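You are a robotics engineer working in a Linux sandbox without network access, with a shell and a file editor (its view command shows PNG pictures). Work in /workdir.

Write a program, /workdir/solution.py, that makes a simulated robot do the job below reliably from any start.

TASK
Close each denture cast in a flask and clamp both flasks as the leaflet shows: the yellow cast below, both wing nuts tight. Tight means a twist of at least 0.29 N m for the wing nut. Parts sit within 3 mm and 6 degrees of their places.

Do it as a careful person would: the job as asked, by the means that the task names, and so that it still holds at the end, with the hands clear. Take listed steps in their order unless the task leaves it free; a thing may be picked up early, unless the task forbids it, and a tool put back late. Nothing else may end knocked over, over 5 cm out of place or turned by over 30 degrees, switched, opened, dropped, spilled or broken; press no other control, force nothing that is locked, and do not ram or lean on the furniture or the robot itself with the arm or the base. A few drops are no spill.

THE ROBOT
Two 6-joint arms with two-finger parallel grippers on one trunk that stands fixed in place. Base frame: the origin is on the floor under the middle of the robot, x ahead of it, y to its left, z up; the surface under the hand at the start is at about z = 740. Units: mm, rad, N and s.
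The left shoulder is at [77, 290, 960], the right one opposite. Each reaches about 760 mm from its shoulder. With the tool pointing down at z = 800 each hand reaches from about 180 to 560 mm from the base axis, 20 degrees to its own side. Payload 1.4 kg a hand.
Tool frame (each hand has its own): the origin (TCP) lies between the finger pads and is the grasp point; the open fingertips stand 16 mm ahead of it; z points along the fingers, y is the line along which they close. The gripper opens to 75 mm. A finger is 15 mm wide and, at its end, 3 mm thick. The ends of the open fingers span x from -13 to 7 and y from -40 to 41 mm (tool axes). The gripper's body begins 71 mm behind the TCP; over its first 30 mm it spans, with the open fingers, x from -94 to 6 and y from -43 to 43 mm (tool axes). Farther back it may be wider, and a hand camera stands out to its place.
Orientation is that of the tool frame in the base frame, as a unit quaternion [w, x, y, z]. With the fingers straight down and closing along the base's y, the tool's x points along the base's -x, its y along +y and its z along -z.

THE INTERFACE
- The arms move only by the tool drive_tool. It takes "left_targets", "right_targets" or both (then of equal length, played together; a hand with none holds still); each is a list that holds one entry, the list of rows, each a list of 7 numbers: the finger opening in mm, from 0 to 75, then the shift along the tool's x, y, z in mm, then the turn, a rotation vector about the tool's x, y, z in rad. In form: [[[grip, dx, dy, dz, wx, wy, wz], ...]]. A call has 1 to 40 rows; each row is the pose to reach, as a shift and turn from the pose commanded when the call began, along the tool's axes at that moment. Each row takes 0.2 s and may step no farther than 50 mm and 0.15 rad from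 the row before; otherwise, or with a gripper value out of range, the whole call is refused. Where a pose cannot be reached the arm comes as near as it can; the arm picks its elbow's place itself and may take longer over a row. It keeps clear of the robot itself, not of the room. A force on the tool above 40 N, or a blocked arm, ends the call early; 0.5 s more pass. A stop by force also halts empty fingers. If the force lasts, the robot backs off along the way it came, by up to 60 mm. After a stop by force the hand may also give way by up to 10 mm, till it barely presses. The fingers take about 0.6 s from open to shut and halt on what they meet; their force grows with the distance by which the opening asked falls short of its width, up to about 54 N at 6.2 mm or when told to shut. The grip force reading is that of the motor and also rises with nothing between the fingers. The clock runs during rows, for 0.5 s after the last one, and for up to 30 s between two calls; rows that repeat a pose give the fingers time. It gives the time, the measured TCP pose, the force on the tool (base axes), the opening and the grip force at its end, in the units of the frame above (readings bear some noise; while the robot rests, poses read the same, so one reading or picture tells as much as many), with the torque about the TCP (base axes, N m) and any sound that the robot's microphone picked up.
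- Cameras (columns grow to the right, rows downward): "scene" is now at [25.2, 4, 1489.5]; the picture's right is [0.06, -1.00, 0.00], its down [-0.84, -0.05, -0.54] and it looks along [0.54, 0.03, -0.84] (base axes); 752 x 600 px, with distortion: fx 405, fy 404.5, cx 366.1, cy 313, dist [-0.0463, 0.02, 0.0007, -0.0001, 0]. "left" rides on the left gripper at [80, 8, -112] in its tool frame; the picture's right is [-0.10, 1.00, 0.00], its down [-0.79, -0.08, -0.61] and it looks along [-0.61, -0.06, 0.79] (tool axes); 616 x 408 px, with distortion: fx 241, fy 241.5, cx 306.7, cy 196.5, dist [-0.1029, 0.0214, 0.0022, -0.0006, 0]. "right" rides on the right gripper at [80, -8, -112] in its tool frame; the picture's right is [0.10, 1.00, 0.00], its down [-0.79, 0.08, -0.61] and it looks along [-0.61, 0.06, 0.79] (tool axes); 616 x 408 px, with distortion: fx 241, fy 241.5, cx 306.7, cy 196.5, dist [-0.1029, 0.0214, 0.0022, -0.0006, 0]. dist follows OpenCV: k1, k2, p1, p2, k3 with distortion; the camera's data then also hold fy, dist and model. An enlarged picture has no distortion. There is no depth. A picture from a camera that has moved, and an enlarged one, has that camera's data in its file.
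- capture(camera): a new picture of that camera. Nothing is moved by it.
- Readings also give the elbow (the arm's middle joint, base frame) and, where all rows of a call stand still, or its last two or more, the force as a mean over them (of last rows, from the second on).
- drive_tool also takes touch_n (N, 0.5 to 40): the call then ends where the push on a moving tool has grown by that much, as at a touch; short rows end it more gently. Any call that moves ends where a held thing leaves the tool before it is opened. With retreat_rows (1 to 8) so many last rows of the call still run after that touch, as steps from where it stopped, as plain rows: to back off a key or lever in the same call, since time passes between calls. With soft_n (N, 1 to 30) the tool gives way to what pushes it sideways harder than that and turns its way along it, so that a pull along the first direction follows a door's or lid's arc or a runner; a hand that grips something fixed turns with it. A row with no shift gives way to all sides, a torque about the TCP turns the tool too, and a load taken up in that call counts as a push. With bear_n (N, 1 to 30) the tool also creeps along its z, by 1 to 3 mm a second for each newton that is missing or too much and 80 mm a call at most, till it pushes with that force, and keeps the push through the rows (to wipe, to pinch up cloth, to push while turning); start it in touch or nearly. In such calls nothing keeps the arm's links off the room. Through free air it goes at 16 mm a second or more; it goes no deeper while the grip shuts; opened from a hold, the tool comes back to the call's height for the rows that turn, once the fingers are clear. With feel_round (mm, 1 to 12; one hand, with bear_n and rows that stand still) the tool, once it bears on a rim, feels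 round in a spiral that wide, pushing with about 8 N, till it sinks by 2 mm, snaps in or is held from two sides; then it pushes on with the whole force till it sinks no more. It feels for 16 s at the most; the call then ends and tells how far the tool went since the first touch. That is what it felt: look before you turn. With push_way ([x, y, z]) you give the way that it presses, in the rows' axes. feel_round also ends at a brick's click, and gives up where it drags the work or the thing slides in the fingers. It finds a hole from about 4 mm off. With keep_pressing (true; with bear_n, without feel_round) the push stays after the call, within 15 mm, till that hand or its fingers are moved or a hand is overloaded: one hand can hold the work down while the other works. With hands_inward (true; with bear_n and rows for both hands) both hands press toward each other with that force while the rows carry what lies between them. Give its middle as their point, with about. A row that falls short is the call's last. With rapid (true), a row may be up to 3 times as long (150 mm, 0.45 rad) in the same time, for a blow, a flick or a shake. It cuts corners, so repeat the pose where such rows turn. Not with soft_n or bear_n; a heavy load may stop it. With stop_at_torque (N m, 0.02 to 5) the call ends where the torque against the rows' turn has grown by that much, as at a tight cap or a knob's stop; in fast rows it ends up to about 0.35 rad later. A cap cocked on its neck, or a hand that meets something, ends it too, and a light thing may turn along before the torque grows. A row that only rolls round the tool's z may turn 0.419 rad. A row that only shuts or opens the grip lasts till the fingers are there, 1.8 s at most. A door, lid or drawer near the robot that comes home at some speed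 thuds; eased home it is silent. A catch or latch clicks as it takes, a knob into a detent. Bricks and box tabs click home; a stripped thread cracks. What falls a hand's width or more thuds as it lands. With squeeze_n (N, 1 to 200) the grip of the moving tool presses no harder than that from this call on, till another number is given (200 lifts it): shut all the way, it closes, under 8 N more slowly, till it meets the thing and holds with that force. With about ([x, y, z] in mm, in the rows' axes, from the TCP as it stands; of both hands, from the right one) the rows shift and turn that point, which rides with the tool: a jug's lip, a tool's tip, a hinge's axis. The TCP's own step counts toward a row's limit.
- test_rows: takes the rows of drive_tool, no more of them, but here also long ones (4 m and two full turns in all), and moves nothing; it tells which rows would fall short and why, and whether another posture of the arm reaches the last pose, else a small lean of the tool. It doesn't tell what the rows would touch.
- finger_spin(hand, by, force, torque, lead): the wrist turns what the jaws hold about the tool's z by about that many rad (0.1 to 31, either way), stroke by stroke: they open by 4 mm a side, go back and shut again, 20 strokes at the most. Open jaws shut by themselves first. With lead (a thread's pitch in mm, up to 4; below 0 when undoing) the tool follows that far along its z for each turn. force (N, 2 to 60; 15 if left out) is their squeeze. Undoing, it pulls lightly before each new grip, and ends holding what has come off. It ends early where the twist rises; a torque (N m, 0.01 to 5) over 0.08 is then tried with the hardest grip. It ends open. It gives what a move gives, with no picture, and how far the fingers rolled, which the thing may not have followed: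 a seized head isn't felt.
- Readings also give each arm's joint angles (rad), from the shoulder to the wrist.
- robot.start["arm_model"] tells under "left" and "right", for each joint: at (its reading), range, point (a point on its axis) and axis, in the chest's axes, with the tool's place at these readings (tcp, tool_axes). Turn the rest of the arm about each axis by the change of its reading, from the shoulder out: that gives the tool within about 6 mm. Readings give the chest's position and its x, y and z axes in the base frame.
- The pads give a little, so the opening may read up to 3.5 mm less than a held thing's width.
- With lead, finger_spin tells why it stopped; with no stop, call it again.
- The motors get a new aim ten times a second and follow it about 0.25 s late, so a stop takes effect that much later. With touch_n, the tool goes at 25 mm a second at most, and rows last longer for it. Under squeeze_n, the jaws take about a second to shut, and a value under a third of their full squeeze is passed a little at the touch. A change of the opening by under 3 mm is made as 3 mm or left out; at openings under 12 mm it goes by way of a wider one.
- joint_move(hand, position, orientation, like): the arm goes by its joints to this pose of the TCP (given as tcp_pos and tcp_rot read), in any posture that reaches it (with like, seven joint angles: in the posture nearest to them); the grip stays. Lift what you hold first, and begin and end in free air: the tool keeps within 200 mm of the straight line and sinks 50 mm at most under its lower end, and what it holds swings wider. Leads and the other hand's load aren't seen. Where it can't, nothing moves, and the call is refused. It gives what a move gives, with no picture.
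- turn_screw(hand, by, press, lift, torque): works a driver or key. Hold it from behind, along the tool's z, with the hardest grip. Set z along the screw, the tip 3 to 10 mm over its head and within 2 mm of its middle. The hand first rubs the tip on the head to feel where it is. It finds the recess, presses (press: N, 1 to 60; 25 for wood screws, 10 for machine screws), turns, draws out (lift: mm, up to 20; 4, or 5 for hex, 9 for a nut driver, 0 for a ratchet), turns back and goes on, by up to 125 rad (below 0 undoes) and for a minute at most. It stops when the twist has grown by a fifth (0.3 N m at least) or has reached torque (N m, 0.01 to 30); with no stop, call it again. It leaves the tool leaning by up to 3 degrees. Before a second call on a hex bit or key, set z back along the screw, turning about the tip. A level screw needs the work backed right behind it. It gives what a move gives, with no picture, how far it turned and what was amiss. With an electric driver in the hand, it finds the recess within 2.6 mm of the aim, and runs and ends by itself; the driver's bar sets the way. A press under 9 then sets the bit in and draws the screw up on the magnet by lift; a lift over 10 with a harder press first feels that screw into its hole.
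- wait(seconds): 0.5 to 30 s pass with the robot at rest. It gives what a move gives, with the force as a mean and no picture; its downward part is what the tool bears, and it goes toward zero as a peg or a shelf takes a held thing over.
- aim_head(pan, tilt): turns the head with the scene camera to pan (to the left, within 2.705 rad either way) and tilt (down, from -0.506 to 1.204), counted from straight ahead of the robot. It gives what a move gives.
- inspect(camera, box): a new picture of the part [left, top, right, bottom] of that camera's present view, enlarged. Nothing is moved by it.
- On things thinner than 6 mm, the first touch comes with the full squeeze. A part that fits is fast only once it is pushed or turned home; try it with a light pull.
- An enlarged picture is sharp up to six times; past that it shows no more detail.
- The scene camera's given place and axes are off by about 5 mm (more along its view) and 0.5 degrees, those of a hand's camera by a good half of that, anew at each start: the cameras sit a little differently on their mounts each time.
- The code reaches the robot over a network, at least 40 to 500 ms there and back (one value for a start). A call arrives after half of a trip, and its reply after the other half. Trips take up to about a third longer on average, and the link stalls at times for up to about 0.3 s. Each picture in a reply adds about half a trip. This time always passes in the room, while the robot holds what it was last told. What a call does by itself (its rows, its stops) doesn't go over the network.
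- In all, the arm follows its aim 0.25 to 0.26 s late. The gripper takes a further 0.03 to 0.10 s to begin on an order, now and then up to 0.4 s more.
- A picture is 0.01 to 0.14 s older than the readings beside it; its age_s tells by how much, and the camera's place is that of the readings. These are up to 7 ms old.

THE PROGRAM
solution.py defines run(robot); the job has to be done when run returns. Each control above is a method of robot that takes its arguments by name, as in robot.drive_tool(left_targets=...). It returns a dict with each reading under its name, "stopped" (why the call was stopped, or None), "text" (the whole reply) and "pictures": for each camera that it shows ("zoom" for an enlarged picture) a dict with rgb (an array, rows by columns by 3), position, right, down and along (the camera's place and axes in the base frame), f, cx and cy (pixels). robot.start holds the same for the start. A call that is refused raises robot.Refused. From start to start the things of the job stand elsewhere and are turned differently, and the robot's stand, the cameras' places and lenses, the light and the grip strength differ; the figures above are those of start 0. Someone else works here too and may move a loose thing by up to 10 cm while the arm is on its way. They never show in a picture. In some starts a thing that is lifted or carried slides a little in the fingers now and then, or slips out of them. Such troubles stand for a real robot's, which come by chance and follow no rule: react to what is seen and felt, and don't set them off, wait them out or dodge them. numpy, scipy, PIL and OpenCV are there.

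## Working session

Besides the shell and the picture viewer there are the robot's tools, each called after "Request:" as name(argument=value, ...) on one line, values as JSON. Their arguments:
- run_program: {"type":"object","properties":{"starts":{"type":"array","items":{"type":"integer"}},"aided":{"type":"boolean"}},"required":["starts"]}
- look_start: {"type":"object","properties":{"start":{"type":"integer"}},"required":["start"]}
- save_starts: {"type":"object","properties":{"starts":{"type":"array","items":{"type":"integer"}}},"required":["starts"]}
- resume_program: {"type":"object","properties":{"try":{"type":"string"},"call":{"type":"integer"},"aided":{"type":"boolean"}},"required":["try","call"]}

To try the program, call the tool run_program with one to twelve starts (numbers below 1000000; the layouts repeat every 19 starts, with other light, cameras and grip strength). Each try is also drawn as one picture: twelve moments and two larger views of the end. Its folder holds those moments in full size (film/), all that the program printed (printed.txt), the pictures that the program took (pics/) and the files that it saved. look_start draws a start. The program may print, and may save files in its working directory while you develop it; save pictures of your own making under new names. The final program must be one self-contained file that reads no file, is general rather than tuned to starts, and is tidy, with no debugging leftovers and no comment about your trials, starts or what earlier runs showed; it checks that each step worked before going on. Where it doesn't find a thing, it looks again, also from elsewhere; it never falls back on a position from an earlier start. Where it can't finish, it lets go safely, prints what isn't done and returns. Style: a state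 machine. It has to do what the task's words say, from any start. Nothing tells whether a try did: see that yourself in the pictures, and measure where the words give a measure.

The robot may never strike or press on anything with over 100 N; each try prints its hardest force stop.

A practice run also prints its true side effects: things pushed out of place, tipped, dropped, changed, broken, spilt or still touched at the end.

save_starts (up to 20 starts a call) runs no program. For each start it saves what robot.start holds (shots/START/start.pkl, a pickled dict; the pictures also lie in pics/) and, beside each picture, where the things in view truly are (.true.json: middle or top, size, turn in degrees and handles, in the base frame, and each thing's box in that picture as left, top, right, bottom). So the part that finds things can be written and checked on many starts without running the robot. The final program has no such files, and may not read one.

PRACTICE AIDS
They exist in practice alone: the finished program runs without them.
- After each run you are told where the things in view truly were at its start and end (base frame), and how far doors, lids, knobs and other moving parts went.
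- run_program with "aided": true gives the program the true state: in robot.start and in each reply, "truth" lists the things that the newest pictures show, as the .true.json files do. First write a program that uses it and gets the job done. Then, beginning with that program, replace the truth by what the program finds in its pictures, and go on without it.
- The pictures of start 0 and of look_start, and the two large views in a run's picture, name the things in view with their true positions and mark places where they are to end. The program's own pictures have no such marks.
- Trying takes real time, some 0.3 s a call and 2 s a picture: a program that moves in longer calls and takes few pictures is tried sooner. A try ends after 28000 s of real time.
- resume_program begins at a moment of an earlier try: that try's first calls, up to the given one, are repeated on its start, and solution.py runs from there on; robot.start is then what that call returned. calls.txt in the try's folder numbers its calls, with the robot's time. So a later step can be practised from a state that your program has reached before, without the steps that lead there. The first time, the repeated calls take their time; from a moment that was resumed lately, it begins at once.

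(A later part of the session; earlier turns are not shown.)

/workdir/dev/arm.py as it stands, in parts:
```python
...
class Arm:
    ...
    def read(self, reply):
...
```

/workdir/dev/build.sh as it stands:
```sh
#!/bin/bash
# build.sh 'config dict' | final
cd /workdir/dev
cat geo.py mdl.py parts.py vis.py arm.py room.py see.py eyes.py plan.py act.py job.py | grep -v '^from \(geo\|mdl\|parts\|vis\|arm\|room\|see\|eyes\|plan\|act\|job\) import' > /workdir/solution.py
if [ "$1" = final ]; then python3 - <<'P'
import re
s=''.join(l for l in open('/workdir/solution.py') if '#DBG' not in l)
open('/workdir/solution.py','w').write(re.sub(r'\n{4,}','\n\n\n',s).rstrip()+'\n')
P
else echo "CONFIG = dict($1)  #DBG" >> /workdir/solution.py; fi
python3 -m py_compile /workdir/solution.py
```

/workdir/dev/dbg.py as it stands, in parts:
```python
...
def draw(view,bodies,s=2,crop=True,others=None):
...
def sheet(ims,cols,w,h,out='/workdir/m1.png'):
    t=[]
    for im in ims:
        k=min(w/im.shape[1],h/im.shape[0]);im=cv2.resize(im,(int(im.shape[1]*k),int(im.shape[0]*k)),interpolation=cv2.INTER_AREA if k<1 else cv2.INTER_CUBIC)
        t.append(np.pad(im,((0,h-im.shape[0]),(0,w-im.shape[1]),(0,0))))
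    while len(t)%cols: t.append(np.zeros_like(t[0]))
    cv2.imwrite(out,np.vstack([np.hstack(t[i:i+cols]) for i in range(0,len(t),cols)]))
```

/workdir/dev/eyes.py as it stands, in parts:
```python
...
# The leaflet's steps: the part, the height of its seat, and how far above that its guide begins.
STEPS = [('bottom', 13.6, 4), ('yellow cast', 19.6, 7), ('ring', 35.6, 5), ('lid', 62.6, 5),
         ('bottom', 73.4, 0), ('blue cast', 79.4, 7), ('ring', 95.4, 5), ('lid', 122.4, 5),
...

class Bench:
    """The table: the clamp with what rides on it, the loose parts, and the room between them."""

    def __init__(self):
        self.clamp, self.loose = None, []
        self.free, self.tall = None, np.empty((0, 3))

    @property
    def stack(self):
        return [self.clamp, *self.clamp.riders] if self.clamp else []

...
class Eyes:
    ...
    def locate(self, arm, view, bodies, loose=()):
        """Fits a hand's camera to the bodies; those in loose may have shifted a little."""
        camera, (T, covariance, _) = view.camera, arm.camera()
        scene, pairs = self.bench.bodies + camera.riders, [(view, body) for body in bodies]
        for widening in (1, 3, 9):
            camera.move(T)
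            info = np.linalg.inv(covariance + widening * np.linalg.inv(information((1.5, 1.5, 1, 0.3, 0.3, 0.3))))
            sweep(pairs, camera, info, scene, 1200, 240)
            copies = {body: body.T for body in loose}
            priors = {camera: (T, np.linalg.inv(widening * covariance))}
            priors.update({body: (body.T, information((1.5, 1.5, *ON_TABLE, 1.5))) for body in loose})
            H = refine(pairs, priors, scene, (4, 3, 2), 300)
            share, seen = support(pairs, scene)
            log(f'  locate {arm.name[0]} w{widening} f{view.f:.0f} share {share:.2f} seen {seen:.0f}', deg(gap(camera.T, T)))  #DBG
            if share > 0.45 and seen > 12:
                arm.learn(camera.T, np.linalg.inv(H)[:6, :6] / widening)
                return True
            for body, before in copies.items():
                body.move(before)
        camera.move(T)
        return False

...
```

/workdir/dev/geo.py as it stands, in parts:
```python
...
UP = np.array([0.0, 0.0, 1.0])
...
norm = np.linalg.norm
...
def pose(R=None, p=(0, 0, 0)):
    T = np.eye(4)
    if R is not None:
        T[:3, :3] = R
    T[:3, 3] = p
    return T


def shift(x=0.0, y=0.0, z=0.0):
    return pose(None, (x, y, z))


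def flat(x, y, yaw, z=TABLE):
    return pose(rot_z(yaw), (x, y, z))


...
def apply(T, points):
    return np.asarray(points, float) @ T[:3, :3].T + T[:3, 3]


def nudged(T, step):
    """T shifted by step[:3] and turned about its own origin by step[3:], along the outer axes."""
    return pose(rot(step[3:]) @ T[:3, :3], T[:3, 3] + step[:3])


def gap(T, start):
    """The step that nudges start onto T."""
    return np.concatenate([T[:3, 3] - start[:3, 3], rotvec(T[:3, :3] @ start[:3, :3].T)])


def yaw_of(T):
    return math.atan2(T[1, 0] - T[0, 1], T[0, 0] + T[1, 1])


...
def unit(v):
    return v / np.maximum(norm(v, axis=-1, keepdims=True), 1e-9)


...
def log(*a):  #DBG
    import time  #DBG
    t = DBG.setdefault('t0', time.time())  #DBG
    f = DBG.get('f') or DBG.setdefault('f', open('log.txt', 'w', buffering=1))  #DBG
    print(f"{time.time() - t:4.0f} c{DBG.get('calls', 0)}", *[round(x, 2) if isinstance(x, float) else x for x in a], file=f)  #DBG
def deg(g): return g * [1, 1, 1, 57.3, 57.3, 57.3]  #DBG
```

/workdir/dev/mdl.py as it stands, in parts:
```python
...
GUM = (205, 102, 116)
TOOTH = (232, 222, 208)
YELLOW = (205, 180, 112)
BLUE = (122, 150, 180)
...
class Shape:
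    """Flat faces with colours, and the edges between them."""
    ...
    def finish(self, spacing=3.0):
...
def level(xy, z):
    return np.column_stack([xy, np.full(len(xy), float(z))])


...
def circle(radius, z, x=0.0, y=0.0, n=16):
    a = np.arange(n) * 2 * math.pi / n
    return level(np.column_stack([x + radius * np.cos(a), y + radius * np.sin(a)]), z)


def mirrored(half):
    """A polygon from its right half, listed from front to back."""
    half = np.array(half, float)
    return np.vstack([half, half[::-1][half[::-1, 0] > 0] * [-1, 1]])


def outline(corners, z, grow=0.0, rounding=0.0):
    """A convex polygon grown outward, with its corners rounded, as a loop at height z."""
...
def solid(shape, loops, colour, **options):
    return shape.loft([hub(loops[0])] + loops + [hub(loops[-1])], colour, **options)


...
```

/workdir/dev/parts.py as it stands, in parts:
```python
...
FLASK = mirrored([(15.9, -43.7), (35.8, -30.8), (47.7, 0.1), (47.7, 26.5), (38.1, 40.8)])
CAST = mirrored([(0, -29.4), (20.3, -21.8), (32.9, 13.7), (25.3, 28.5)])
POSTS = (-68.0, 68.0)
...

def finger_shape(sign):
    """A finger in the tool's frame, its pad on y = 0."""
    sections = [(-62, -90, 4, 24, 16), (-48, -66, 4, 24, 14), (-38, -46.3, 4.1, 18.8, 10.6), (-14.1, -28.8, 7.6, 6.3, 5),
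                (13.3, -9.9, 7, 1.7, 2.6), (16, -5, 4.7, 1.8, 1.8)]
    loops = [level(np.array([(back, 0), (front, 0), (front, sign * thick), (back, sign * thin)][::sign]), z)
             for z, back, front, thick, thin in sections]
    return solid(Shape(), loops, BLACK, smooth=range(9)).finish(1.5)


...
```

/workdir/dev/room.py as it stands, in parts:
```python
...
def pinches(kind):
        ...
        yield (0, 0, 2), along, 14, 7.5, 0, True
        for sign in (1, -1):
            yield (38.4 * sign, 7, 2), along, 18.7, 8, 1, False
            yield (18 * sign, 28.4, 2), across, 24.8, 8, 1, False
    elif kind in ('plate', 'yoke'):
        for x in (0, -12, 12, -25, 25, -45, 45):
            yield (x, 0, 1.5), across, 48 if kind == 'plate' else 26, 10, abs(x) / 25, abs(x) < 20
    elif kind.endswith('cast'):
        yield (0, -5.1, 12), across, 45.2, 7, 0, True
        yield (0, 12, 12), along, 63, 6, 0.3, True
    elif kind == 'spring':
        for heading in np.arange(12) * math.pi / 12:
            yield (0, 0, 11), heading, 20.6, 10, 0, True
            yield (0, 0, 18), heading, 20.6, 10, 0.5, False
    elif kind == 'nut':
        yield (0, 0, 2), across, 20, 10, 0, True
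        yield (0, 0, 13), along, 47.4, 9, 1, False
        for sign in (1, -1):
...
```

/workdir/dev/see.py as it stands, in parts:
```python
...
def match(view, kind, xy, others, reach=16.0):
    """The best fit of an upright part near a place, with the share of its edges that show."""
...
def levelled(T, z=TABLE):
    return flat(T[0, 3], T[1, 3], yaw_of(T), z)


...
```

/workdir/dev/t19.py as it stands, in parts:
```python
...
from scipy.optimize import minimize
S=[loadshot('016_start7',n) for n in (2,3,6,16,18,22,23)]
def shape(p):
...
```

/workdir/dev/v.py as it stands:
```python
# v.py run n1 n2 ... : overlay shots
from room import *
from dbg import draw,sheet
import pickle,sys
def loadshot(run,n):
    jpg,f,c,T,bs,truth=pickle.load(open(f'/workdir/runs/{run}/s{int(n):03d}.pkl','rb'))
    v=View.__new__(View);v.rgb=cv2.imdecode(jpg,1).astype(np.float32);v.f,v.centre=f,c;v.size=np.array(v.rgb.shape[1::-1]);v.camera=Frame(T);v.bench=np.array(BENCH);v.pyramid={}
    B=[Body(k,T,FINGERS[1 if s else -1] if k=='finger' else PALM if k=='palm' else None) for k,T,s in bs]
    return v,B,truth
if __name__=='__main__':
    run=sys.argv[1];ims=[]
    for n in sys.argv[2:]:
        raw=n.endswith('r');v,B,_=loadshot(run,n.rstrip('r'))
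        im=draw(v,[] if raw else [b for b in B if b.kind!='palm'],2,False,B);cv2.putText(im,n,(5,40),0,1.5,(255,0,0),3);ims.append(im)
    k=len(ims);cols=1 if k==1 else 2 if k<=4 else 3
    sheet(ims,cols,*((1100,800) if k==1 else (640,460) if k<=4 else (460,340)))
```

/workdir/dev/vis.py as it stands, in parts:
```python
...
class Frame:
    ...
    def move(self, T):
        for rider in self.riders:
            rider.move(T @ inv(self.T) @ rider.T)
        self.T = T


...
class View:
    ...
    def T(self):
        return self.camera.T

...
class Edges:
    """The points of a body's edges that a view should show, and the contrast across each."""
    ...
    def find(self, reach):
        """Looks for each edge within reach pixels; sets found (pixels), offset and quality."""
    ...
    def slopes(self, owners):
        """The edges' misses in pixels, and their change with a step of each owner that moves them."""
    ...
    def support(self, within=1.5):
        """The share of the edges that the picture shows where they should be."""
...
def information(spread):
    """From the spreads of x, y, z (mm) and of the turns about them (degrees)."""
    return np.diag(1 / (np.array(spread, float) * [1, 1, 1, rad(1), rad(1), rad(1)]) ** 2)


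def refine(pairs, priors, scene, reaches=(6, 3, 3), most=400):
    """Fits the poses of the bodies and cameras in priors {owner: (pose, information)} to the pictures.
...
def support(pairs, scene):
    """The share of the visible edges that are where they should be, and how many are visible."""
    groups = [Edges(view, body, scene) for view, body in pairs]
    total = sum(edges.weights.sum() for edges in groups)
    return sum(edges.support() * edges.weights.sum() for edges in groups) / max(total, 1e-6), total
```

View /workdir/m1.png

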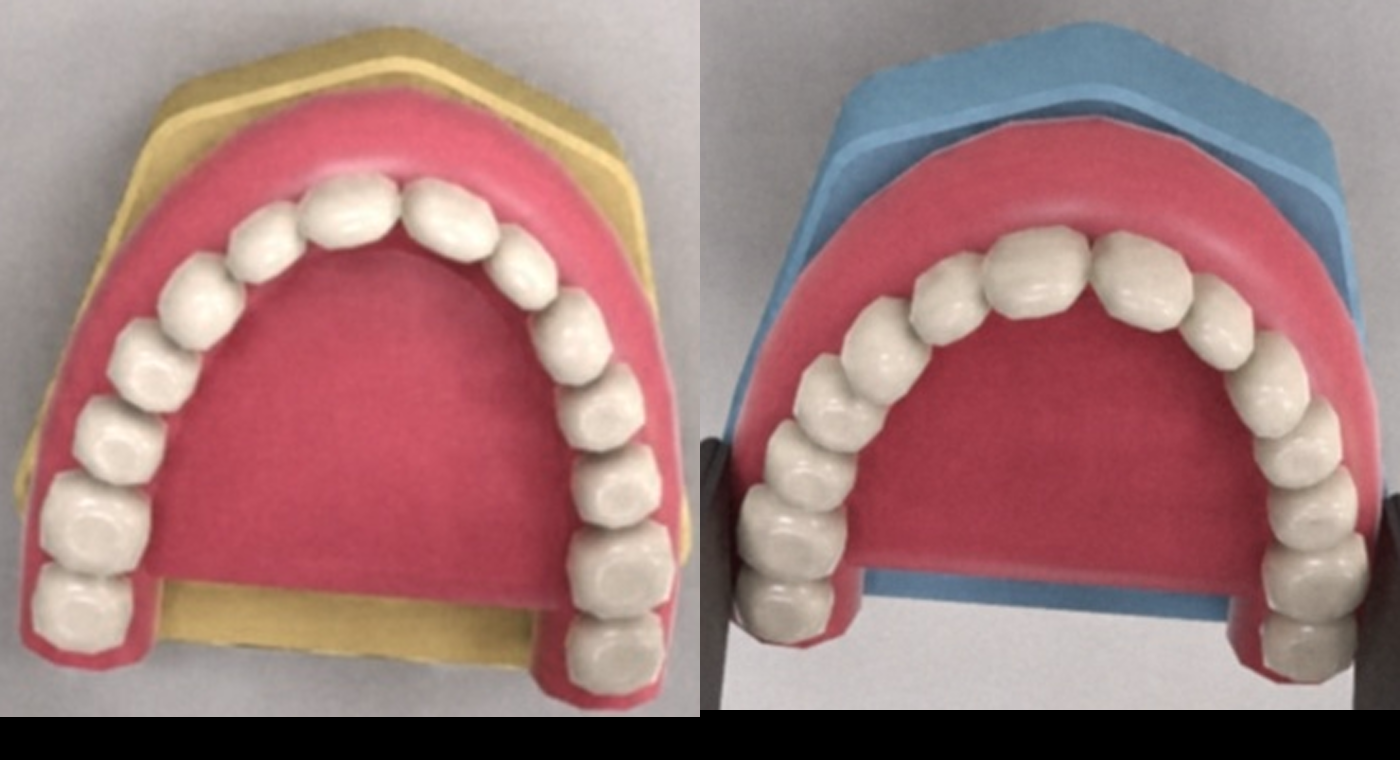

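```bash
cd /workdir/dev; cat > t23.py <<'E'
from v import *
import json,re
P0=dict(c0y=-30.2,c1x=20.3,c1y=-22.6,c2x=32.9,c2y=12.9,c3x=25.3,c3y=27.7,h1=8.,ins=1.6,h2=14.,ax=25.2,ay=25.1,ab=47.,gw=6.6,gh=6.1,gz=14.8,te=1.571,pt=1.39,pz=19.4,tz=22.6,th=3.55,
 t0=.15,t1=.43,t2=.63,t3=.84,t4=1.03,t5=1.23,t6=1.43,l0=4.5,l1=3.8,l2=4.,l3=3.5,l5=4.5,w0=2.8,w2=3.5,w3=4.,w5=5.1,fz=23.,fh=3.55)
def make(p):
    C=mirrored([(0,p['c0y']),(p['c1x'],p['c1y']),(p['c2x'],p['c2y']),(p['c3x'],p['c3y'])])
    def arch(t):
        along = unit(np.array([p['ax'] * math.cos(t), p['ab'] * math.sin(t), 0]))
        return np.array([p['ax'] * math.sin(t), p['ay'] - p['ab'] * math.cos(t), 0]), along, np.cross(UP, along)
    shape = solid(Shape(), [outline(C, 0), outline(C, p['h1']),outline(C, p['h1'],-p['ins']),outline(C, p['h2'],-p['ins'])], YELLOW)
    section = circle(1, 0, n=10)
    gum = [point + np.outer(p['gw'] * section[:, 0], across) + np.outer(p['gz'] + p['gh'] * section[:, 1], UP)
           for point, _, across in map(arch, np.linspace(-p['te'], p['te'], 15))]
    solid(shape, gum, GUM, smooth=range(2, 15))
    palate = np.array([arch(t)[0][:2] for t in np.linspace(-p['pt'], p['pt'], 7)])
    solid(shape, [level(palate, 12), level(palate, p['pz'])], GUM)
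    teeth = [(p['t0'], p['l0'], p['w0']), (p['t1'], p['l1'], p['w0']), (p['t2'], p['l2'], p['w2']), (p['t3'], p['l3'], p['w3']), (p['t4'], p['l3'], p['w3']), (p['t5'], p['l5'], p['w5']),(p['t6'], p['l5'], p['w5'])]
    for k,(t, length, width) in enumerate(teeth):
        z,h=(p['fz'],p['fh']) if k<3 else (p['tz'],p['th'])
        for point, along, across in (arch(t), arch(-t)):
            frame = pose(np.column_stack([length * along, width * across, h * UP]), point + z * UP)
            crown = [apply(frame, circle(r, z, n=8)) for r, z in ((0.85, -0.7), (1.04, 0), (0.9, 0.6), (0.5, 1))]
            solid(shape, crown, TOOTH, smooth=range(9))
    return shape
V=[]
for run,ns in (('016_start7',[(20,'t'),(19,'t'),(21,'h'),(24,'h')]),('018_start7',[(1,'t'),(2,'t'),(3,'h'),(6,'h'),(30,'s'),(79,'t'),(80,'t'),(81,'h'),(96,'h'),(98,'s')])):
    for n,mode in ns:
        v,B,_=loadshot(run,n);c=min([b for b in B if 'cast' in b.kind],key=lambda b:norm(b.middle-v.T[:3,3]))
        if run[:3]=='016': c.move(c.T@shift(0,-1.6,0))
        else: c.move(c.T@shift(0,.8,0))
        if mode=='t': pr=(levelled(c.T) if 0 else flat(c.T[0,3],c.T[1,3],yaw_of(c.T)),information((5,5,.8,.25,.25,5)))
        elif mode=='s':
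            bo=min([b for b in B if b.kind=='bottom'],key=lambda b:norm(b.T[:3,3]-c.T[:3,3]));refine([(v,bo)],{bo:(bo.T,information((2,2,2,.1,.1,2)))},B,(3,2));pr=(bo.T@shift(z=6),information((.3,.3,.3,.1,.1,.5)));c.move(pr[0])
        else: pr=(c.T,information((5,5,5,3,3,3)))
        V.append((v,B,c,pr,mode,n))
p=dict(P0);keys=list(p);sig=np.array([.03 if k in('te','pt') or re.match(r't\d',k) else 1.5 for k in keys])
for it,reach in enumerate((6,6,5,4,4,3,3,3)):
    sh=make(p).finish();E0=sh.edges
    D=np.stack([(np.array(make({**p,k:p[k]+s*.05}).edges,float)-E0)/.05 for k,s in zip(keys,sig)],-1)
    n=len(keys);H=np.zeros((n+6*len(V),)*2);g=np.zeros(len(H));H[:n,:n]=np.eye(n);g[:n]=[(p[k]-P0[k])/s for k,s in zip(keys,sig)];sup=[]
    for i,(v,B,c,pr,mode,_) in enumerate(V):
        s2=make(p);s2.colours=[BLUE if (x==YELLOW and 'blue' in c.kind) else x for x in s2.colours];c.shape=s2.finish()
        e=Edges(v,c,B,1500);sup.append(e.support());e.find(reach);miss,sl=e.slopes([c]);J=sl[c]
        oe,at=c.shape.on_edge[e.index],c.shape.at[e.index][:,None,None]
        dP=D[oe,0]*(1-at)+D[oe,1]*at
        K=np.einsum('na,ab,nbk->nk',J[:,:3],c.T[:3,:3],dP)
        w=.3*e.quality*e.weights/(1+(miss/(reach/3))**2);A=np.hstack([K,J]);ix=np.r_[0:n,n+6*i:n+6*i+6]
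        H[np.ix_(ix,ix)]+=A.T@(w[:,None]*A);g[ix]+=A.T@(w*miss);s=slice(n+6*i,n+6*i+6);H[s,s]+=pr[1];g[s]+=pr[1]@gap(c.T,pr[0])
    st=-np.linalg.solve(H,g)
    for k,s,d in zip(keys,sig,st): p[k]+=s*d
    for i,(v,B,c,*_) in enumerate(V): c.move(nudged(c.T,st[n+6*i:n+6*i+6]))
    print(np.round(np.array(sup)*100),round(np.mean(sup),3))
print({k:round(float(x),2) for k,x in p.items()})
for v,B,c,pr,mode,n in V:
    a=deg(gap(c.T,pr[0]));T=c.T;refine([(v,c)],{c:(T,information((3,3,3,3,3,3)))},B,(4,3,2));print(n,mode,a,deg(gap(c.T,T)))
sheet([draw(v,[c],3,True,B) for v,B,c,pr,m,n in V if n in(2,81,98,30)],2,640,520)
E
OMP_NUM_THREADS=1 python3 t23.py
```

```text
[65.0 74.0 48.0 59.0 74.0 63.0 51.0 57.0 53.0 79.0 54.0 38.0 53.0 40.0] 0.577
[78.0 76.0 68.0 75.0 76.0 78.0 68.0 71.0 65.0 80.0 71.0 54.0 66.0 60.0] 0.705
[79.0 79.0 72.0 77.0 79.0 80.0 71.0 72.0 73.0 81.0 76.0 64.0 70.0 70.0] 0.744
[79.0 81.0 74.0 78.0 82.0 82.0 71.0 72.0 74.0 82.0 79.0 69.0 71.0 74.0] 0.762
[79.0 81.0 74.0 77.0 83.0 81.0 71.0 72.0 74.0 82.0 80.0 70.0 71.0 75.0] 0.764
[79.0 81.0 73.0 77.0 82.0 81.0 71.0 72.0 75.0 84.0 80.0 70.0 72.0 76.0] 0.767
[79.0 82.0 74.0 76.0 82.0 81.0 71.0 72.0 75.0 87.0 80.0 70.0 74.0 75.0] 0.77
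[79.0 82.0 74.0 77.0 82.0 81.0 71.0 72.0 77.0 87.0 79.0 71.0 74.0 75.0] 0.772
{'c0y': -30.29, 'c1x': 20.31, 'c1y': -22.92, 'c2x': 33.56, 'c2y': 13.24, 'c3x': 25.51, 'c3y': 28.38, 'h1': 9.91, 'ins': 1.15, 'h2': 11.72, 'ax': 25.32, 'ay': 24.86, 'ab': 46.85, 'gw': 6.55, 'gh': 6.31, 'gz': 13.79, 'te': 1.6, 'pt': 1.38, 'pz': 19.0, 'tz': 21.73, 'th': 4.12, 't0': 0.16, 't1': 0.41, 't2': 0.64, 't3': 0.84, 't4': 1.03, 't5': 1.23, 't6': 1.42, 'l0': 4.47, 'l1': 3.52, 'l2': 4.04, 'l3': 3.64, 'l5': 4.47, 'w0': 2.44, 'w2': 3.28, 'w3': 4.06, 'w5': 5.01, 'fz': 23.2, 'fh': 4.15}
20 t [-0.0 -0.1  0.5 -0.0  0.1  0.1] [-0.1  0.0  0.1 -0.1  0.5 -0.1]
19 t [-0.1 -0.3  0.2 -0.0  0.0  0.6] [-0.2  0.1  0.4 -0.1  0.7 -0.1]
21 h [ 0.0 -0.2 -0.8  1.0 -0.0 -0.2] [-0.0 -0.0 -0.0 -0.1  0.1  0.0]
24 h [ 0.2  0.1 -0.2 -0.2  0.4  0.0] [-0.0 -0.0  0.1 -0.1 -0.1 -0.0]
1 t [-0.1 -0.3  0.5 -0.1  0.0  0.3] [-0.2 -0.0  0.6 -0.6  0.9 -0.1]
2 t [ 0.0 -0.1  0.5 -0.1  0.1 -0.2] [-0.1  0.0  0.1 -0.2  0.3  0.0]
3 h [-0.3 -0.5  0.8 -1.3  0.9 -0.1] [-0.0  0.1  0.0  0.1  0.0 -0.1]
6 h [ 0.1  0.0  0.2 -0.4  0.3 -0.2] [-0.0 -0.0  0.0 -0.1 -0.1 -0.0]
30 s [ 0.2  0.6  0.0 -0.0  0.0 -0.6] [ 0.3 -0.0 -0.5 -0.2 -0.3 -0.3]
79 t [ 0.0 -0.3 -0.0 -0.0  0.0 -0.2] [-0.2 -0.1  0.0 -0.3  0.6 -0.0]
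80 t [ 0.1 -0.3 -0.1  0.2 -0.1 -0.2] [ 0.0  0.2  0.1  0.3 -0.2 -0.0]
81 h [ 0.1 -0.4 -1.0  1.2 -0.0  0.0] [ 0.0  0.1  0.0  0.1 -0.1 -0.0]
96 h [ 1.5  0.1 -0.2  0.1 -2.2  0.1] [-0.1  0.0  0.0  0.1  0.0 -0.1]
98 s [-0.3 -0.3 -0.2 -0.0  0.0  0.2] [-0.0 -0.0 -0.0  0.0  0.1  0.1]
```

View /workdir/m1.png

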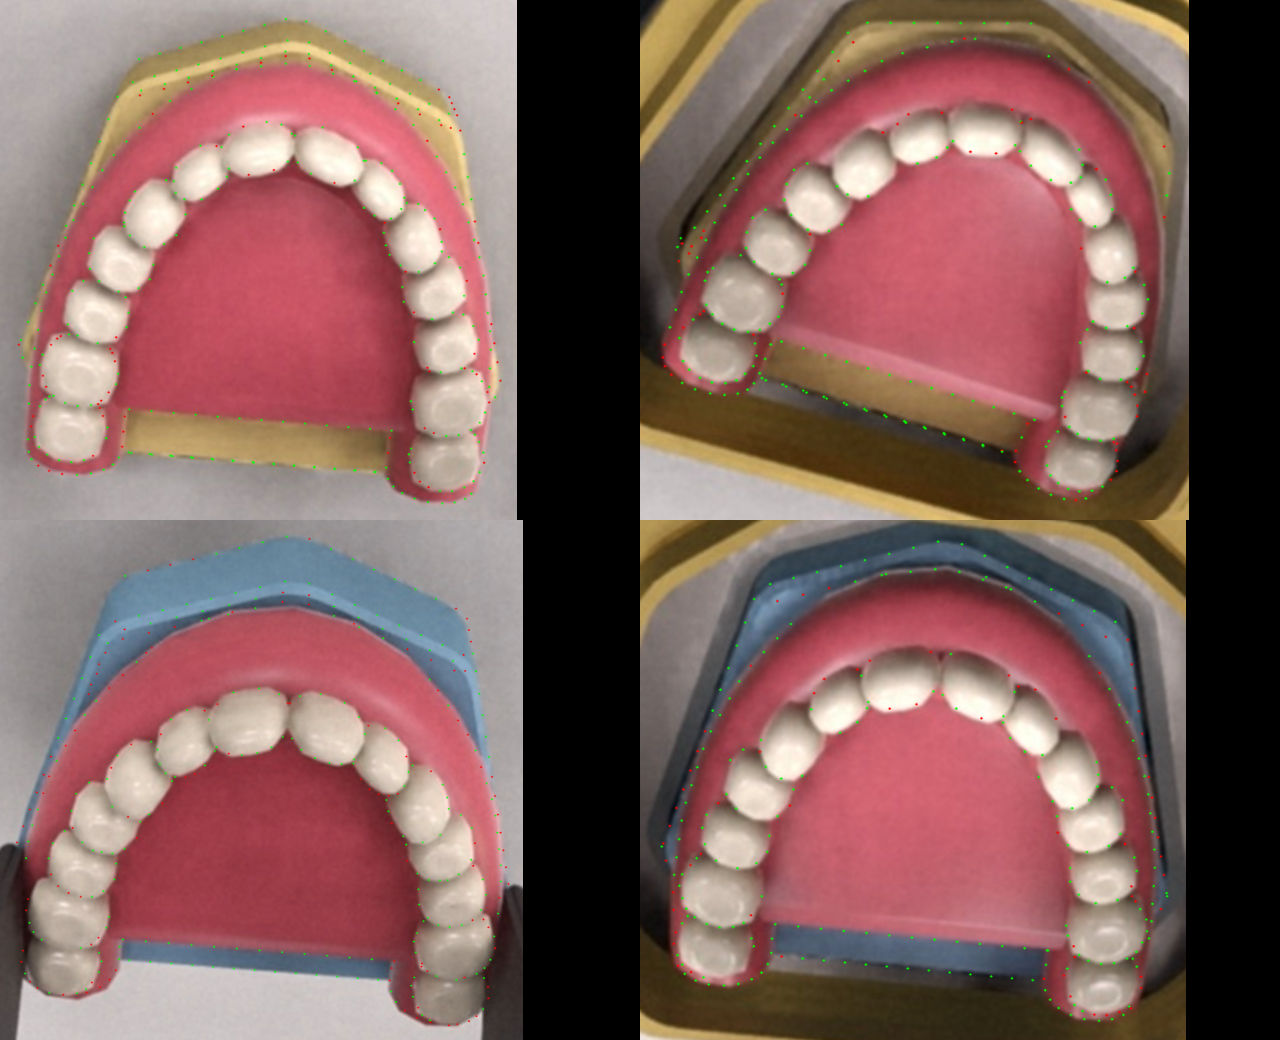

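```bash
cd /workdir/dev; cat > ed.py <<'E'
def sub(f,a,b,n=1):
    s=open(f).read(); assert a in s,(f,a); open(f,'w').write(s.replace(a,b) if n==0 else s.replace(a,b,n))
def between(f,a,b,new):
    s=open(f).read(); i=s.index(a); j=s.index(b,i+1) if b else len(s); open(f,'w').write(s[:i]+new+s[j:])
E
python3 - <<'E'
from ed import *
sub('parts.py',"CAST = mirrored([(0, -29.4), (20.3, -21.8), (32.9, 13.7), (25.3, 28.5)])","CAST = mirrored([(0, -30.4), (20.4, -23), (33.6, 13.2), (25.5, 28.4)])")
between('parts.py','def arch(t):','def finger_shape','''def arch(t):
    """A point of the row of teeth, with the ways along and across it."""
    along = unit(np.array([25.3 * math.cos(t), 46.9 * math.sin(t), 0]))
    return np.array([25.3 * math.sin(t), 24.9 - 46.9 * math.cos(t), 0]), along, np.cross(UP, along)


def cast_shape(colour):
    tiers = [outline(CAST, z, grow, 4) for z, grow in ((0, 0), (9.9, 0), (9.9, -1.2), (11.7, -1.2))]
    shape = solid(Shape(), tiers, colour)
    section = circle(1, 0, n=10)
    gum = [point + np.outer(6.55 * section[:, 0], across) + np.outer(13.8 + 6.3 * section[:, 1], UP)
           for point, _, across in map(arch, np.linspace(-1.6, 1.6, 15))]
    solid(shape, gum, GUM, smooth=range(2, 15))
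    palate = np.array([arch(t)[0][:2] for t in np.linspace(-1.38, 1.38, 7)])
    solid(shape, [level(palate, 12), level(palate, 19)], GUM)
    teeth = [(0.16, 4.5, 2.4, 23.2), (0.41, 3.5, 2.4, 23.2), (0.64, 4, 3.3, 23.2), (0.84, 3.6, 4.1, 21.7),
             (1.03, 3.6, 4.1, 21.7), (1.23, 4.5, 5, 21.7), (1.42, 4.5, 5, 21.7)]
    for t, length, width, height in teeth:
        for point, along, across in (arch(t), arch(-t)):
            frame = pose(np.column_stack([length * along, width * across, 4.1 * UP]), point + height * UP)
            crown = [apply(frame, circle(r, z, n=8)) for r, z in ((0.85, -0.7), (1.04, 0), (0.9, 0.6), (0.5, 1))]
            solid(shape, crown, TOOTH, smooth=range(9))
    return shape.finish()


''')
sub('room.py',"""        yield (0, -5.1, 12), across, 45.2, 7, 0, True
        yield (0, 12, 12), along, 63, 6, 0.3, True""","""        yield (0, 13, 14.5), along, 61, 7, 0, True
        yield (0, -6, 14), across, 44.5, 7, 0.8, True""")
between('eyes.py',"STEPS = [","\n\nclass Bench","""STEPS = [('bottom', 13.7, 4), ('yellow cast', 19.7, 7), ('ring', 35.6, 5), ('lid', 62.3, 5),
         ('bottom', 72.8, 0), ('blue cast', 78.8, 7), ('ring', 94.7, 5), ('lid', 121.4, 5),
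         ('plate', 131.9, 63.9), ('spring', 141.7, 54.1), ('spring', 141.7, 54.1), ('yoke', 171.7, 24.1),
         ('nut', 195.8, 0), ('nut', 195.8, 0)]
""")
sub('eyes.py',"if share > 0.45 and seen > 12:","if share > 0.4 and seen > 12:")
E
./build.sh "cap=1500, resume='/workdir/runs/018_start7/ck234_leave.pkl', until=lambda j,s: len(j.bench.clamp.riders)>=11"
```

```text
(no output)
```

Request:
resume_program(try="018_start7", call=234, aided=true)

```text
start 7: the program ran to its end; ended at 937 s after 215 calls; force stops 0; side effects: none; picture: runs/019_start7/film.png
truly, at the start (base frame, mm): flask clamp middle [512.0, -34.0, 838.0], turned -70.0 degrees; flask bottom middle [354.0, 243.0, 753.0], turned -10.0 degrees; yellow denture cast middle [394.0, -383.0, 753.0], turned 165.0 degrees; flask ring middle [461.0, 411.0, 756.0], turned -180.0 degrees; flask lid middle [398.0, -230.0, 745.0], turned -90.0 degrees; flask bottom middle [540.0, 135.0, 753.0], turned 172.0 degrees; blue denture cast middle [534.0, -384.0, 753.0], turned 177.0 degrees; flask ring middle [551.0, 284.0, 756.0], turned 96.0 degrees; flask lid middle [499.0, -250.0, 745.0], turned -90.0 degrees; pressure plate middle [374.0, -83.0, 745.0], turned -91.0 degrees; red yoke middle [627.0, -312.0, 746.0], turned 100.0 degrees; green spring middle [555.0, 412.0, 755.0], turned 171.0 degrees; green spring middle [407.0, 137.0, 755.0], turned -74.0 degrees; wing nut middle [736.0, 247.0, 751.0], turned 52.0 degrees; wing nut middle [710.0, 88.0, 751.0], turned 92.0 degrees
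truly, at the end (base frame, mm): flask clamp middle [374.0, 11.0, 838.0], turned -87.0 degrees; flask bottom middle [372.0, 10.0, 767.0], turned -87.0 degrees; flask ring middle [372.0, 11.0, 792.0], turned -87.0 degrees; flask lid middle [373.0, 11.0, 866.0], turned -87.0 degrees; flask bottom middle [373.0, 11.0, 826.0], turned -87.0 degrees; flask ring middle [373.0, 11.0, 851.0], turned -87.0 degrees; flask lid middle [372.0, 11.0, 807.0], turned -87.0 degrees; pressure plate middle [374.0, 12.0, 877.0], turned 93.0 degrees; red yoke middle [627.0, -312.0, 746.0], turned 100.0 degrees; green spring middle [370.0, 79.0, 897.0], turned 131.0 degrees; green spring middle [377.0, -57.0, 897.0], turned 116.0 degrees; wing nut middle [736.0, 247.0, 751.0], turned 52.0 degrees; wing nut middle [710.0, 88.0, 751.0], turned 92.0 degrees
```

```bash
cd /workdir; cat > lg.sh <<'E'
#!/bin/bash
# lg.sh run [pattern to drop]
grep -v "  shot\|locate . w1 f[0-9]* share 0.[5-9]\|held s1 share 0.[6-9]\|^.\{5,10\} clamp \|STATE choose${2:+\|$2}" /workdir/runs/$1/log.txt | sed 's/np.float64//g; s/array//g; s/robot time/t/; s/  */ /g; s/\[ /[/g' | cut -c1-190; tail -n 8 /workdir/runs/$1/printed.txt
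E
chmod +x lg.sh; ./lg.sh 019_start7 '  f . n'
```

```text
 0 c234 STATE leave t None
 9 c238 judge s1.2 share 0.69 seen 196 [0.7 0.5 -0.3 0.7 -0.7 -0.1]
 9 c238 SITS blue cast [1.0 0.4 -0.6 0.5 -0.8 -0.2] [368.6 16.9 820.0] ('TRUE', 'blue denture cast', [373.0, 11.0, 832.0], -87.0, 0, [819.0, 845.0])
 10 c238 MOVE ('ring', 'left', (1.6), 'p', 10, ([545.0, 291.0]), True)
 10 c238 STATE take t 516.0
 27 c244 at grasp [-0.7 -0.6 0.9 0.3 -0.3 -0.4]
 28 c245 gripped ring 3.6 of 3.9 force 51.5
 32 c247 STATE put_on t 540.5
 54 c252 line up [0.7 -2.1 -1.3 -1.0 -1.6 -0.1] step [0.0 7.9 -7.7 0.0 -6.0 0.0]
 58 c254 line up [1.0 -1.4 -1.4 -0.8 -1.9 0.1] step [0.0 7.3 -6.8 0.0 0.0 5.5]
 63 c256 line up [-1.1 0.1 -1.3 -0.7 -1.7 0.1] step [0.0 0.0 3.7 0.0 0.0 5.5]
 66 c258 line up [2.1 -2.0 2.0 -1.0 -2.1 -0.4] step [0.0 0.0 -11.9 0.0 -3.4 -7.5]
 70 c260 line up [-2.6 1.3 -3.4 -0.5 -1.5 -0.0] step [0.0 0.0 11.8 0.0 -2.6 0.0]
 73 c262 line up [-1.1 -0.1 -1.6 -0.7 -1.7 0.1] step [0.0 0.0 3.3 0.0 -3.4 0.0]
 77 c264 line up [-0.1 0.4 -1.4 -0.6 -1.9 0.2] step [0.0 0.0 0.0 0.0 0.0 0.0]
 82 c265 lowered [0.2 -0.7 -0.9 -1.1 -2.3 0.2] [-5.7 3.9 1.8]
 84 c266 seen [0.0 -0.5 -1.7 -1.1 -2.2 -0.0] ('TRUE', 'flask ring', [373.0, 11.0, 853.0], -87.0, 2, [835.0, 871.0])
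 84 c266 STATE leave t 571.5
 95 c270 judge s1.2 share 0.79 seen 136 [-0.3 -0.6 -1.4 -1.0 -2.0 0.0]
 95 c270 SITS ring [0.3 0.1 -0.3 -0.1 -0.2 -0.0] [369.2 17.2 835.0] ('TRUE', 'flask ring', [373.0, 11.0, 851.0], -87.0, 0, [835.0, 867.0])
 95 c270 MOVE ('lid', 'right', (0.7), 'p', 10, ([395.0, -224.0]), True)
 95 c270 STATE take t 577.0
 113 c278 at grasp [0.8 -0.5 0.3 0.2 0.2 -0.0]
 115 c279 gripped lid 13.8 of 14 force 51.4
 119 c281 STATE put_on t 602.5
 142 c285 line up [2.2 1.3 -10.1 1.3 -1.1 -0.2] step [0.0 29.7 -11.1 0.0 -2.6 0.0]
 146 c287 line up [0.7 -0.1 -2.1 1.2 -0.9 -0.2] step [0.0 4.7 0.0 0.0 -4.0 -6.2]
 149 c289 line up [0.1 0.2 -0.8 1.3 -0.7 0.2] step [0.0 0.0 0.0 0.0 0.0 0.0]
 154 c290 lowered [1.1 0.8 -1.0 1.8 -1.2 0.1] [-2.7 -3.5 1.1]
 156 c291 seen [0.6 0.5 -1.5 1.7 -1.1 0.2] ('TRUE', 'flask lid', [373.0, 11.0, 868.0], -87.0, 2, [861.0, 876.0])
 156 c291 STATE leave t 622.7
 166 c295 judge s1.2 share 0.86 seen 157 [-0.0 0.1 -1.1 1.6 -1.0 -0.0]
 166 c295 SITS lid [0.6 0.4 -0.4 0.1 -0.1 0.2] [368.6 16.8 861.8] ('TRUE', 'flask lid', [373.0, 11.0, 866.0], -87.0, 0, [861.0, 872.0])
 167 c295 MOVE ('plate', 'left', (4.2), 'p', 10, ([432.0, 254.0]), True)
 167 c295 STATE take t 628.5
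 184 c302 at grasp [-0.8 -0.0 1.0 -0.2 0.0 0.1]
 186 c303 gripped plate 47.7 of 48 force 50.7
 190 c305 STATE put_on t 655.7
 210 c310 line up [0.5 -1.2 -7.7 -1.1 -1.5 -0.1] step [0.0 21.9 -5.5 0.0 -2.8 0.0]
 212 c312 line up [0.7 -0.9 -1.1 -1.0 -1.6 -0.1] step [0.0 5.6 -5.2 0.0 0.0 0.0]
 216 c314 line up [0.4 -0.8 -0.6 -1.1 -1.6 -0.1] step [0.0 3.8 -4.2 0.0 0.0 0.0]
 220 c316 line up [0.3 -0.8 -0.5 -1.0 -1.6 -0.1] step [0.0 0.0 0.0 0.0 0.0 0.0]
 229 c317 lowered [2.6 1.4 -0.3 -1.2 -1.6 -0.1] [0.7 0.7 2.6]
 231 c318 seen [0.7 0.1 -0.8 -0.1 -1.5 -0.1] ('TRUE', 'pressure plate', [374.0, 12.0, 878.0], 93.0, 1, [872.0, 884.0])
 231 c318 STATE leave t 683.5
 242 c322 judge s1.2 share 0.92 seen 98 [0.3 0.8 -1.0 -0.7 -0.2 0.2]
 242 c322 SITS plate [0.4 -0.7 0.3 0.7 -1.4 -0.2] [368.5 17.9 871.6] ('TRUE', 'pressure plate', [374.0, 12.0, 877.0], 93.0, 0, [872.0, 882.0])
 246 c322 MOVE ('spring', 'left', (1.9), 'p', 10, ([551.0, 419.0]), True)
 246 c322 STATE take t 690.0
 263 c331 at grasp [-1.9 0.5 -1.0 0.2 -0.2 -0.2]
 264 c332 gripped spring 18.9 of 20.6 force 24.6
 269 c334 held s1 share 0.58 seen 66 [-0.5 -0.3 1.6 0.8 -1.8 -0.1]
 269 c334 STATE put_on t 717.3
 287 c338 held s1 share 0.57 seen 67 [0.7 0.0 -2.0 0.1 0.6 -0.0]
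 287 c338 line up [3.6 -2.3 -5.1 -1.8 -2.6 0.0] step [0.0 25.6 -18.1 0.0 0.0 0.0]
 291 c340 line up [-1.6 1.2 -1.4 -1.2 -1.7 -0.0] step [0.0 0.0 8.4 0.0 0.0 0.0]
 295 c342 line up [1.1 -0.9 0.4 -1.4 -1.9 0.0] step [0.0 0.0 -5.9 0.0 0.0 0.0]
 299 c344 line up [0.5 -0.4 -0.5 -1.1 -1.6 0.0] step [0.0 0.0 0.0 0.0 0.0 0.0]
 310 c345 lowered [3.6 0.7 -1.5 -1.4 -2.1 0.0] [1.3 -0.1 9.0]
 312 c346 seen [1.4 -0.8 -1.5 -0.7 -1.2 0.0] ('TRUE', 'green spring', [371.0, 79.0, 898.0], 131.0, 3, [882.0, 913.0])
 312 c346 STATE leave t 739.5
 323 c350 judge s1.2 share 0.78 seen 70 [-0.2 0.7 -0.1 -0.2 -0.1 0.0]
 323 c350 SITS spring [1.7 -1.5 -1.4 -0.5 -1.1 -0.0] [363.9 86.6 883.1] ('TRUE', 'green spring', [370.0, 80.0, 897.0], 130.0, 0, [882.0, 912.0])
 323 c350 TROUBLE Trouble('the spring sits badly')
 323 c350 STATE recover t 745.5
 329 c350 MOVE ('spring', 'left', (1.9), 'p', 10, ([364.0, 87.0]), True)
 329 c350 STATE take t 745.5
 341 c355 at grasp [0.9 -0.0 0.4 -0.2 0.2 -0.4]
 344 c356 gripped spring 18.9 of 20.6 force 25.2
 352 c358 held s1 share 0.51 seen 62 [-0.4 -0.2 0.7 -0.6 -2.3 0.2]
 352 c358 STATE put_on t 766.2
 365 c361 line up [0.8 -1.0 -4.9 0.3 -1.8 0.0] step [0.0 16.3 -4.8 0.0 0.0 8.1]
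 369 c363 line up [1.1 -0.5 -0.5 1.0 -1.6 -0.0] step [0.0 4.6 -5.3 0.0 0.0 -3.4]
 374 c365 line up [1.2 -1.0 -0.3 1.4 -1.6 0.0] step [0.0 4.9 -6.6 0.0 0.0 3.5]
 377 c367 line up [0.7 -0.5 0.2 1.6 -1.5 -0.0] step [0.0 0.0 0.0 0.0 0.0 0.0]
 388 c368 lowered [3.5 0.9 -2.1 1.1 -2.2 0.0] [2.2 -0.2 10.9]
 390 c369 held s1 share 0.57 seen 52 [-0.2 -0.0 -0.0 0.1 -0.0 -0.0]
 390 c369 seen [2.0 -0.7 -2.3 1.2 -2.1 -0.0] ('TRUE', 'green spring', [371.0, 79.0, 897.0], 133.0, 3, [882.0, 913.0])
 403 c371 line up [2.4 -1.4 -1.3 1.0 -2.6 -0.0] step [0.0 10.9 -12.1 0.0 0.0 -3.4]
 407 c373 held s1 share 0.59 seen 62 [0.0 -0.0 -0.1 0.0 -0.2 0.0]
 407 c373 line up [0.2 0.1 -0.4 1.3 -2.1 0.0] step [0.0 0.0 0.0 0.0 0.0 0.0]
 418 c374 lowered [3.9 0.3 -2.1 0.5 -3.1 -0.0] [0.8 0.4 12.0]
 420 c375 held s1 share 0.47 seen 55 [0.2 0.2 -1.0 0.3 1.4 -0.1]
 420 c375 held s2.5 share 0.50 seen 53 [-2.3 -0.4 2.5 1.5 -5.8 -0.2]
 420 c375 seen [0.7 0.4 -0.0 4.4 1.4 0.0] ('TRUE', 'green spring', [371.0, 79.0, 897.0], 132.0, 3, [882.0, 913.0])
 420 c375 STATE leave t 793.5
 432 c379 judge s1.2 share 0.62 seen 66 [-0.2 -0.2 0.6 1.5 0.0 0.0]
 432 c379 SITS spring [0.8 0.7 -0.6 2.9 1.4 0.0] [364.8 84.5 882.3] ('TRUE', 'green spring', [370.0, 79.0, 897.0], 131.0, 0, [882.0, 912.0])
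 435 c379 MOVE ('spring', 'left', (3.5), 'p', -20, ([402.0, 144.0]), True)
 435 c379 STATE take t 799.4
 449 c385 at grasp [0.5 1.0 -0.3 -0.1 -0.0 0.1]
 450 c386 gripped spring 20.1 of 20.6 force 24.7
 453 c388 STATE put_on t 823.0
 470 c393 line up [0.4 -1.7 -6.1 -1.2 -0.8 0.0] step [0.0 17.6 -7.8 0.0 -3.1 0.0]
 473 c395 line up [1.1 -1.3 -1.4 -0.9 -0.8 -0.0] step [0.0 9.0 -9.6 0.0 0.0 8.3]
 476 c397 line up [1.1 -1.6 1.8 -0.8 -0.8 0.0] step [0.0 0.0 -9.2 0.0 0.0 0.0]
 479 c399 line up [-1.2 2.3 -4.3 -0.5 -0.6 0.0] step [0.0 0.0 12.9 0.0 0.0 0.0]
 482 c401 line up [1.1 -1.7 2.0 -0.9 -0.7 -0.0] step [0.0 0.0 -9.7 0.0 0.0 0.0]
 486 c403 line up [-0.9 1.6 -3.8 -0.4 -0.5 0.0] step [0.0 0.0 9.1 0.0 0.0 0.0]
 489 c405 line up [1.1 -2.4 2.1 -0.7 -0.7 -0.0] step [0.0 0.0 -10.7 0.0 0.0 -10.4]
 493 c407 line up [-0.1 -0.2 -0.1 -0.9 -0.7 0.0] step [0.0 0.0 0.0 0.0 0.0 0.0]
 502 c408 lowered [3.8 1.7 4.3 -1.5 -0.9 0.0] [-0.4 -1.0 6.5]
 504 c409 seen [0.5 -0.1 2.9 -1.7 -0.1 0.0] ('TRUE', 'green spring', [378.0, -57.0, 897.0], 116.0, 1, [882.0, 912.0])
 515 c411 line up [2.1 1.0 -1.4 -1.9 -2.1 -0.0] step [0.0 5.9 0.0 0.0 13.4 -7.0]
 518 c413 line up [1.2 0.9 2.1 -2.4 -1.7 -0.0] step [0.0 0.0 0.0 0.0 8.6 0.0]
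 522 c415 line up [0.0 0.2 1.3 -2.7 -1.4 -0.0] step [0.0 0.0 0.0 0.0 0.0 0.0]
 533 c416 lowered [3.4 0.4 3.7 -3.3 -1.7 -0.0] [-1.0 0.8 5.9]
 535 c417 seen [1.1 -1.0 2.2 -3.3 -0.8 0.0] ('TRUE', 'green spring', [377.0, -57.0, 898.0], 115.0, 3, [882.0, 913.0])
 535 c417 STATE leave t 871.6
 545 c421 judge s1.2 share 0.62 seen 52 [-0.3 1.3 0.4 -1.1 -0.8 0.0]
 545 c421 SITS spring [1.4 -2.3 1.8 -2.3 -0.1 -0.0] [370.9 -48.5 879.9] ('TRUE', 'green spring', [377.0, -56.0, 897.0], 116.0, 0, [882.0, 912.0])
 545 c421 TROUBLE Trouble('the spring sits badly')
 545 c421 STATE recover t 877.4
 547 c421 MOVE ('spring', 'right', (2.3), 'p', 10, ([371.0, -48.0]), True)
 547 c421 STATE take t 877.4
 570 c429 at grasp [0.7 -0.2 0.3 0.1 0.3 -0.2]
 574 c430 gripped spring 20.1 of 20.6 force 24.6
 581 c432 held s1 share 0.56 seen 70 [-0.5 0.3 -2.7 0.6 0.3 -0.1]
 581 c432 STATE put_on t 911.6
 589 c435 held s1 share 0.58 seen 82 [0.3 -0.2 -0.4 0.1 0.8 0.0]
 589 c435 line up [-1.0 0.2 -8.8 1.6 -1.9 0.0] step [0.0 20.5 3.1 0.0 0.0 -13.0]
 593 c437 held s1 share 0.54 seen 83 [0.0 -0.0 -0.1 -0.0 0.0 -0.0]
 593 c437 line up [1.0 0.8 1.3 1.6 -2.1 0.0] step [0.0 0.0 -5.5 0.0 0.0 0.0]
 597 c439 held s1 share 0.55 seen 77 [-0.0 0.0 -0.0 0.0 -0.2 -0.0]
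 597 c439 line up [-1.5 -1.2 -2.2 1.4 -1.7 -0.0] step [0.0 0.0 8.3 0.0 0.0 2.9]
 601 c441 held s1 share 0.53 seen 80 [0.1 -0.0 -0.0 -0.0 0.1 0.0]
 601 c441 line up [0.9 0.3 0.5 1.6 -1.9 -0.0] step [0.0 0.0 -4.0 0.0 0.0 5.4]
 604 c443 held s1 share 0.53 seen 77 [-0.0 0.0 -0.0 0.0 -0.0 -0.0]
 604 c443 line up [-0.2 -0.4 -0.9 1.5 -1.8 -0.0] step [0.0 0.0 0.0 0.0 0.0 0.0]
 615 c444 lowered [2.2 0.5 -0.5 2.1 -2.3 -0.0] [2.3 1.6 10.0]
 617 c445 held s1 share 0.46 seen 63 [-0.2 -0.0 -0.5 0.3 -0.0 -0.1]
 617 c445 held s2.5 share 0.34 seen 46 [1.4 -0.1 3.5 1.3 -4.3 -0.2]
 617 c445 held s5 share 0.52 seen 57 [-3.3 0.2 -0.1 0.2 -5.6 -0.0]
 617 c445 seen [-0.5 -1.4 -1.3 -0.7 2.6 -0.0] ('TRUE', 'green spring', [377.0, -57.0, 897.0], 116.0, 3, [882.0, 913.0])
 617 c445 STATE leave t 930.0
 630 c449 judge s1.2 share 0.66 seen 68 [-1.4 -1.4 -0.2 -0.1 0.7 -0.0]
 630 c449 SITS spring [0.9 -0.0 -1.1 -0.6 1.9 -0.0] [371.5 -50.7 882.8] ('TRUE', 'green spring', [377.0, -57.0, 897.0], 116.0, 0, [882.0, 912.0])
```

```bash
cd /workdir; ls runs | tail -4; ls runs/019_start7/ck44*; python3 - <<'E'
import re,numpy as np
num=lambda s:np.array([float(x) for x in re.findall(r'-?\d+\.\d',s)])
for run in('018','019'):
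    L=open(f'runs/{run}_start7/log.txt').read().split('\n');seq=[]
    for a,b in zip(L,L[1:]):
        if 'line up' in a and ' n1 ' in b:
            st=num(a.split('step')[1]);ms=num(b.split('n1')[1].split('mm')[0]);seq.append((st,ms))
        if 'lowered' in a and seq:
            print(run,a.split()[1],' | '.join('J%d '%(j+1)+' '.join(f'{s[j]:.0f}>{s[j]+m[j]:.0f}' for s,m in seq if s[j]) for j in range(6) if any(s[j] for s,m in seq)));seq=[]
E
```

```text
016_start7
017_start7
018_start7
019_start7
runs/019_start7/ck445_leave.pkl
runs/019_start7/ck449_choose.pkl
018 c97 J2 31>27 | J3 -20>-15 | J4 -6>-6 | J5 3>9 -6>-5 | J6 6>9
018 c105 J2 -48>-33 -38>-29 | J3 65>67 42>38 | J4 -79>-73 -41>-38 | J5 -10>-5 -4>-2 | J6 -10>-6 -4>-3
018 c113 J2 -22>-5 -12>-5 | J3 44>30 5>2 | J4 -50>-42 | J5 -5>-8 | J6 -8>-11
018 c145 J2 16>21 -5>-1 -4>0 -4>-0 | J4 -22>-12 -10>-5 -5>-10 5>7 | J5 -10>-15 6>8 -4>-4 | J6 -11>-9 -4>-3
018 c171 J2 35>32 6>8 | J3 -20>-35 12>9
018 c201 J2 14>11 | J4 -22>-22 | J5 -3>-10 7>0 8>10 | J6 -14>-18 3>2
018 c233 J1 12>13 | J2 -40>-52 7>2 | J3 28>33 62>72 8>3 6>5 | J4 -40>-37 -63>-63 -10>-16 | J5 5>0 -30>-24 -11>-10 | J6 8>7 -10>-9 3>3
019 c265 J2 8>1 7>6 | J3 -8>-2 -7>-9 4>14 -12>-22 12>8 3>2 | J5 -6>-4 -3>-2 -3>0 -3>-3 | J6 6>2 6>8 -8>-8
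019 c290 J2 30>24 5>3 | J3 -11>-10 | J5 -3>-0 -4>-7 | J6 -6>-7
019 c317 J2 22>17 6>3 4>1 | J3 -6>-2 -5>-2 -4>-1 | J5 -3>-4
019 c345 J2 26>31 | J3 -18>-29 8>12 -6>-3
019 c368 J2 16>13 5>1 5>4 | J3 -5>1 -5>-1 -7>-4 | J6 8>10 -3>-5 4>3
019 c374 J2 11>9 | J3 -12>-11 | J6 -3>-2
019 c408 J2 18>9 9>6 | J3 -8>-0 -10>-0 -9>-22 13>22 -10>-18 9>21 -11>-10 | J5 -3>-3 | J6 8>7 -10>-14
019 c416 J2 6>8 | J5 13>9 9>8 | J6 -7>-10
019 c444 J2 20>22 | J3 3>6 -6>-14 8>10 -4>-5 | J6 -13>-11 3>0 5>4
```

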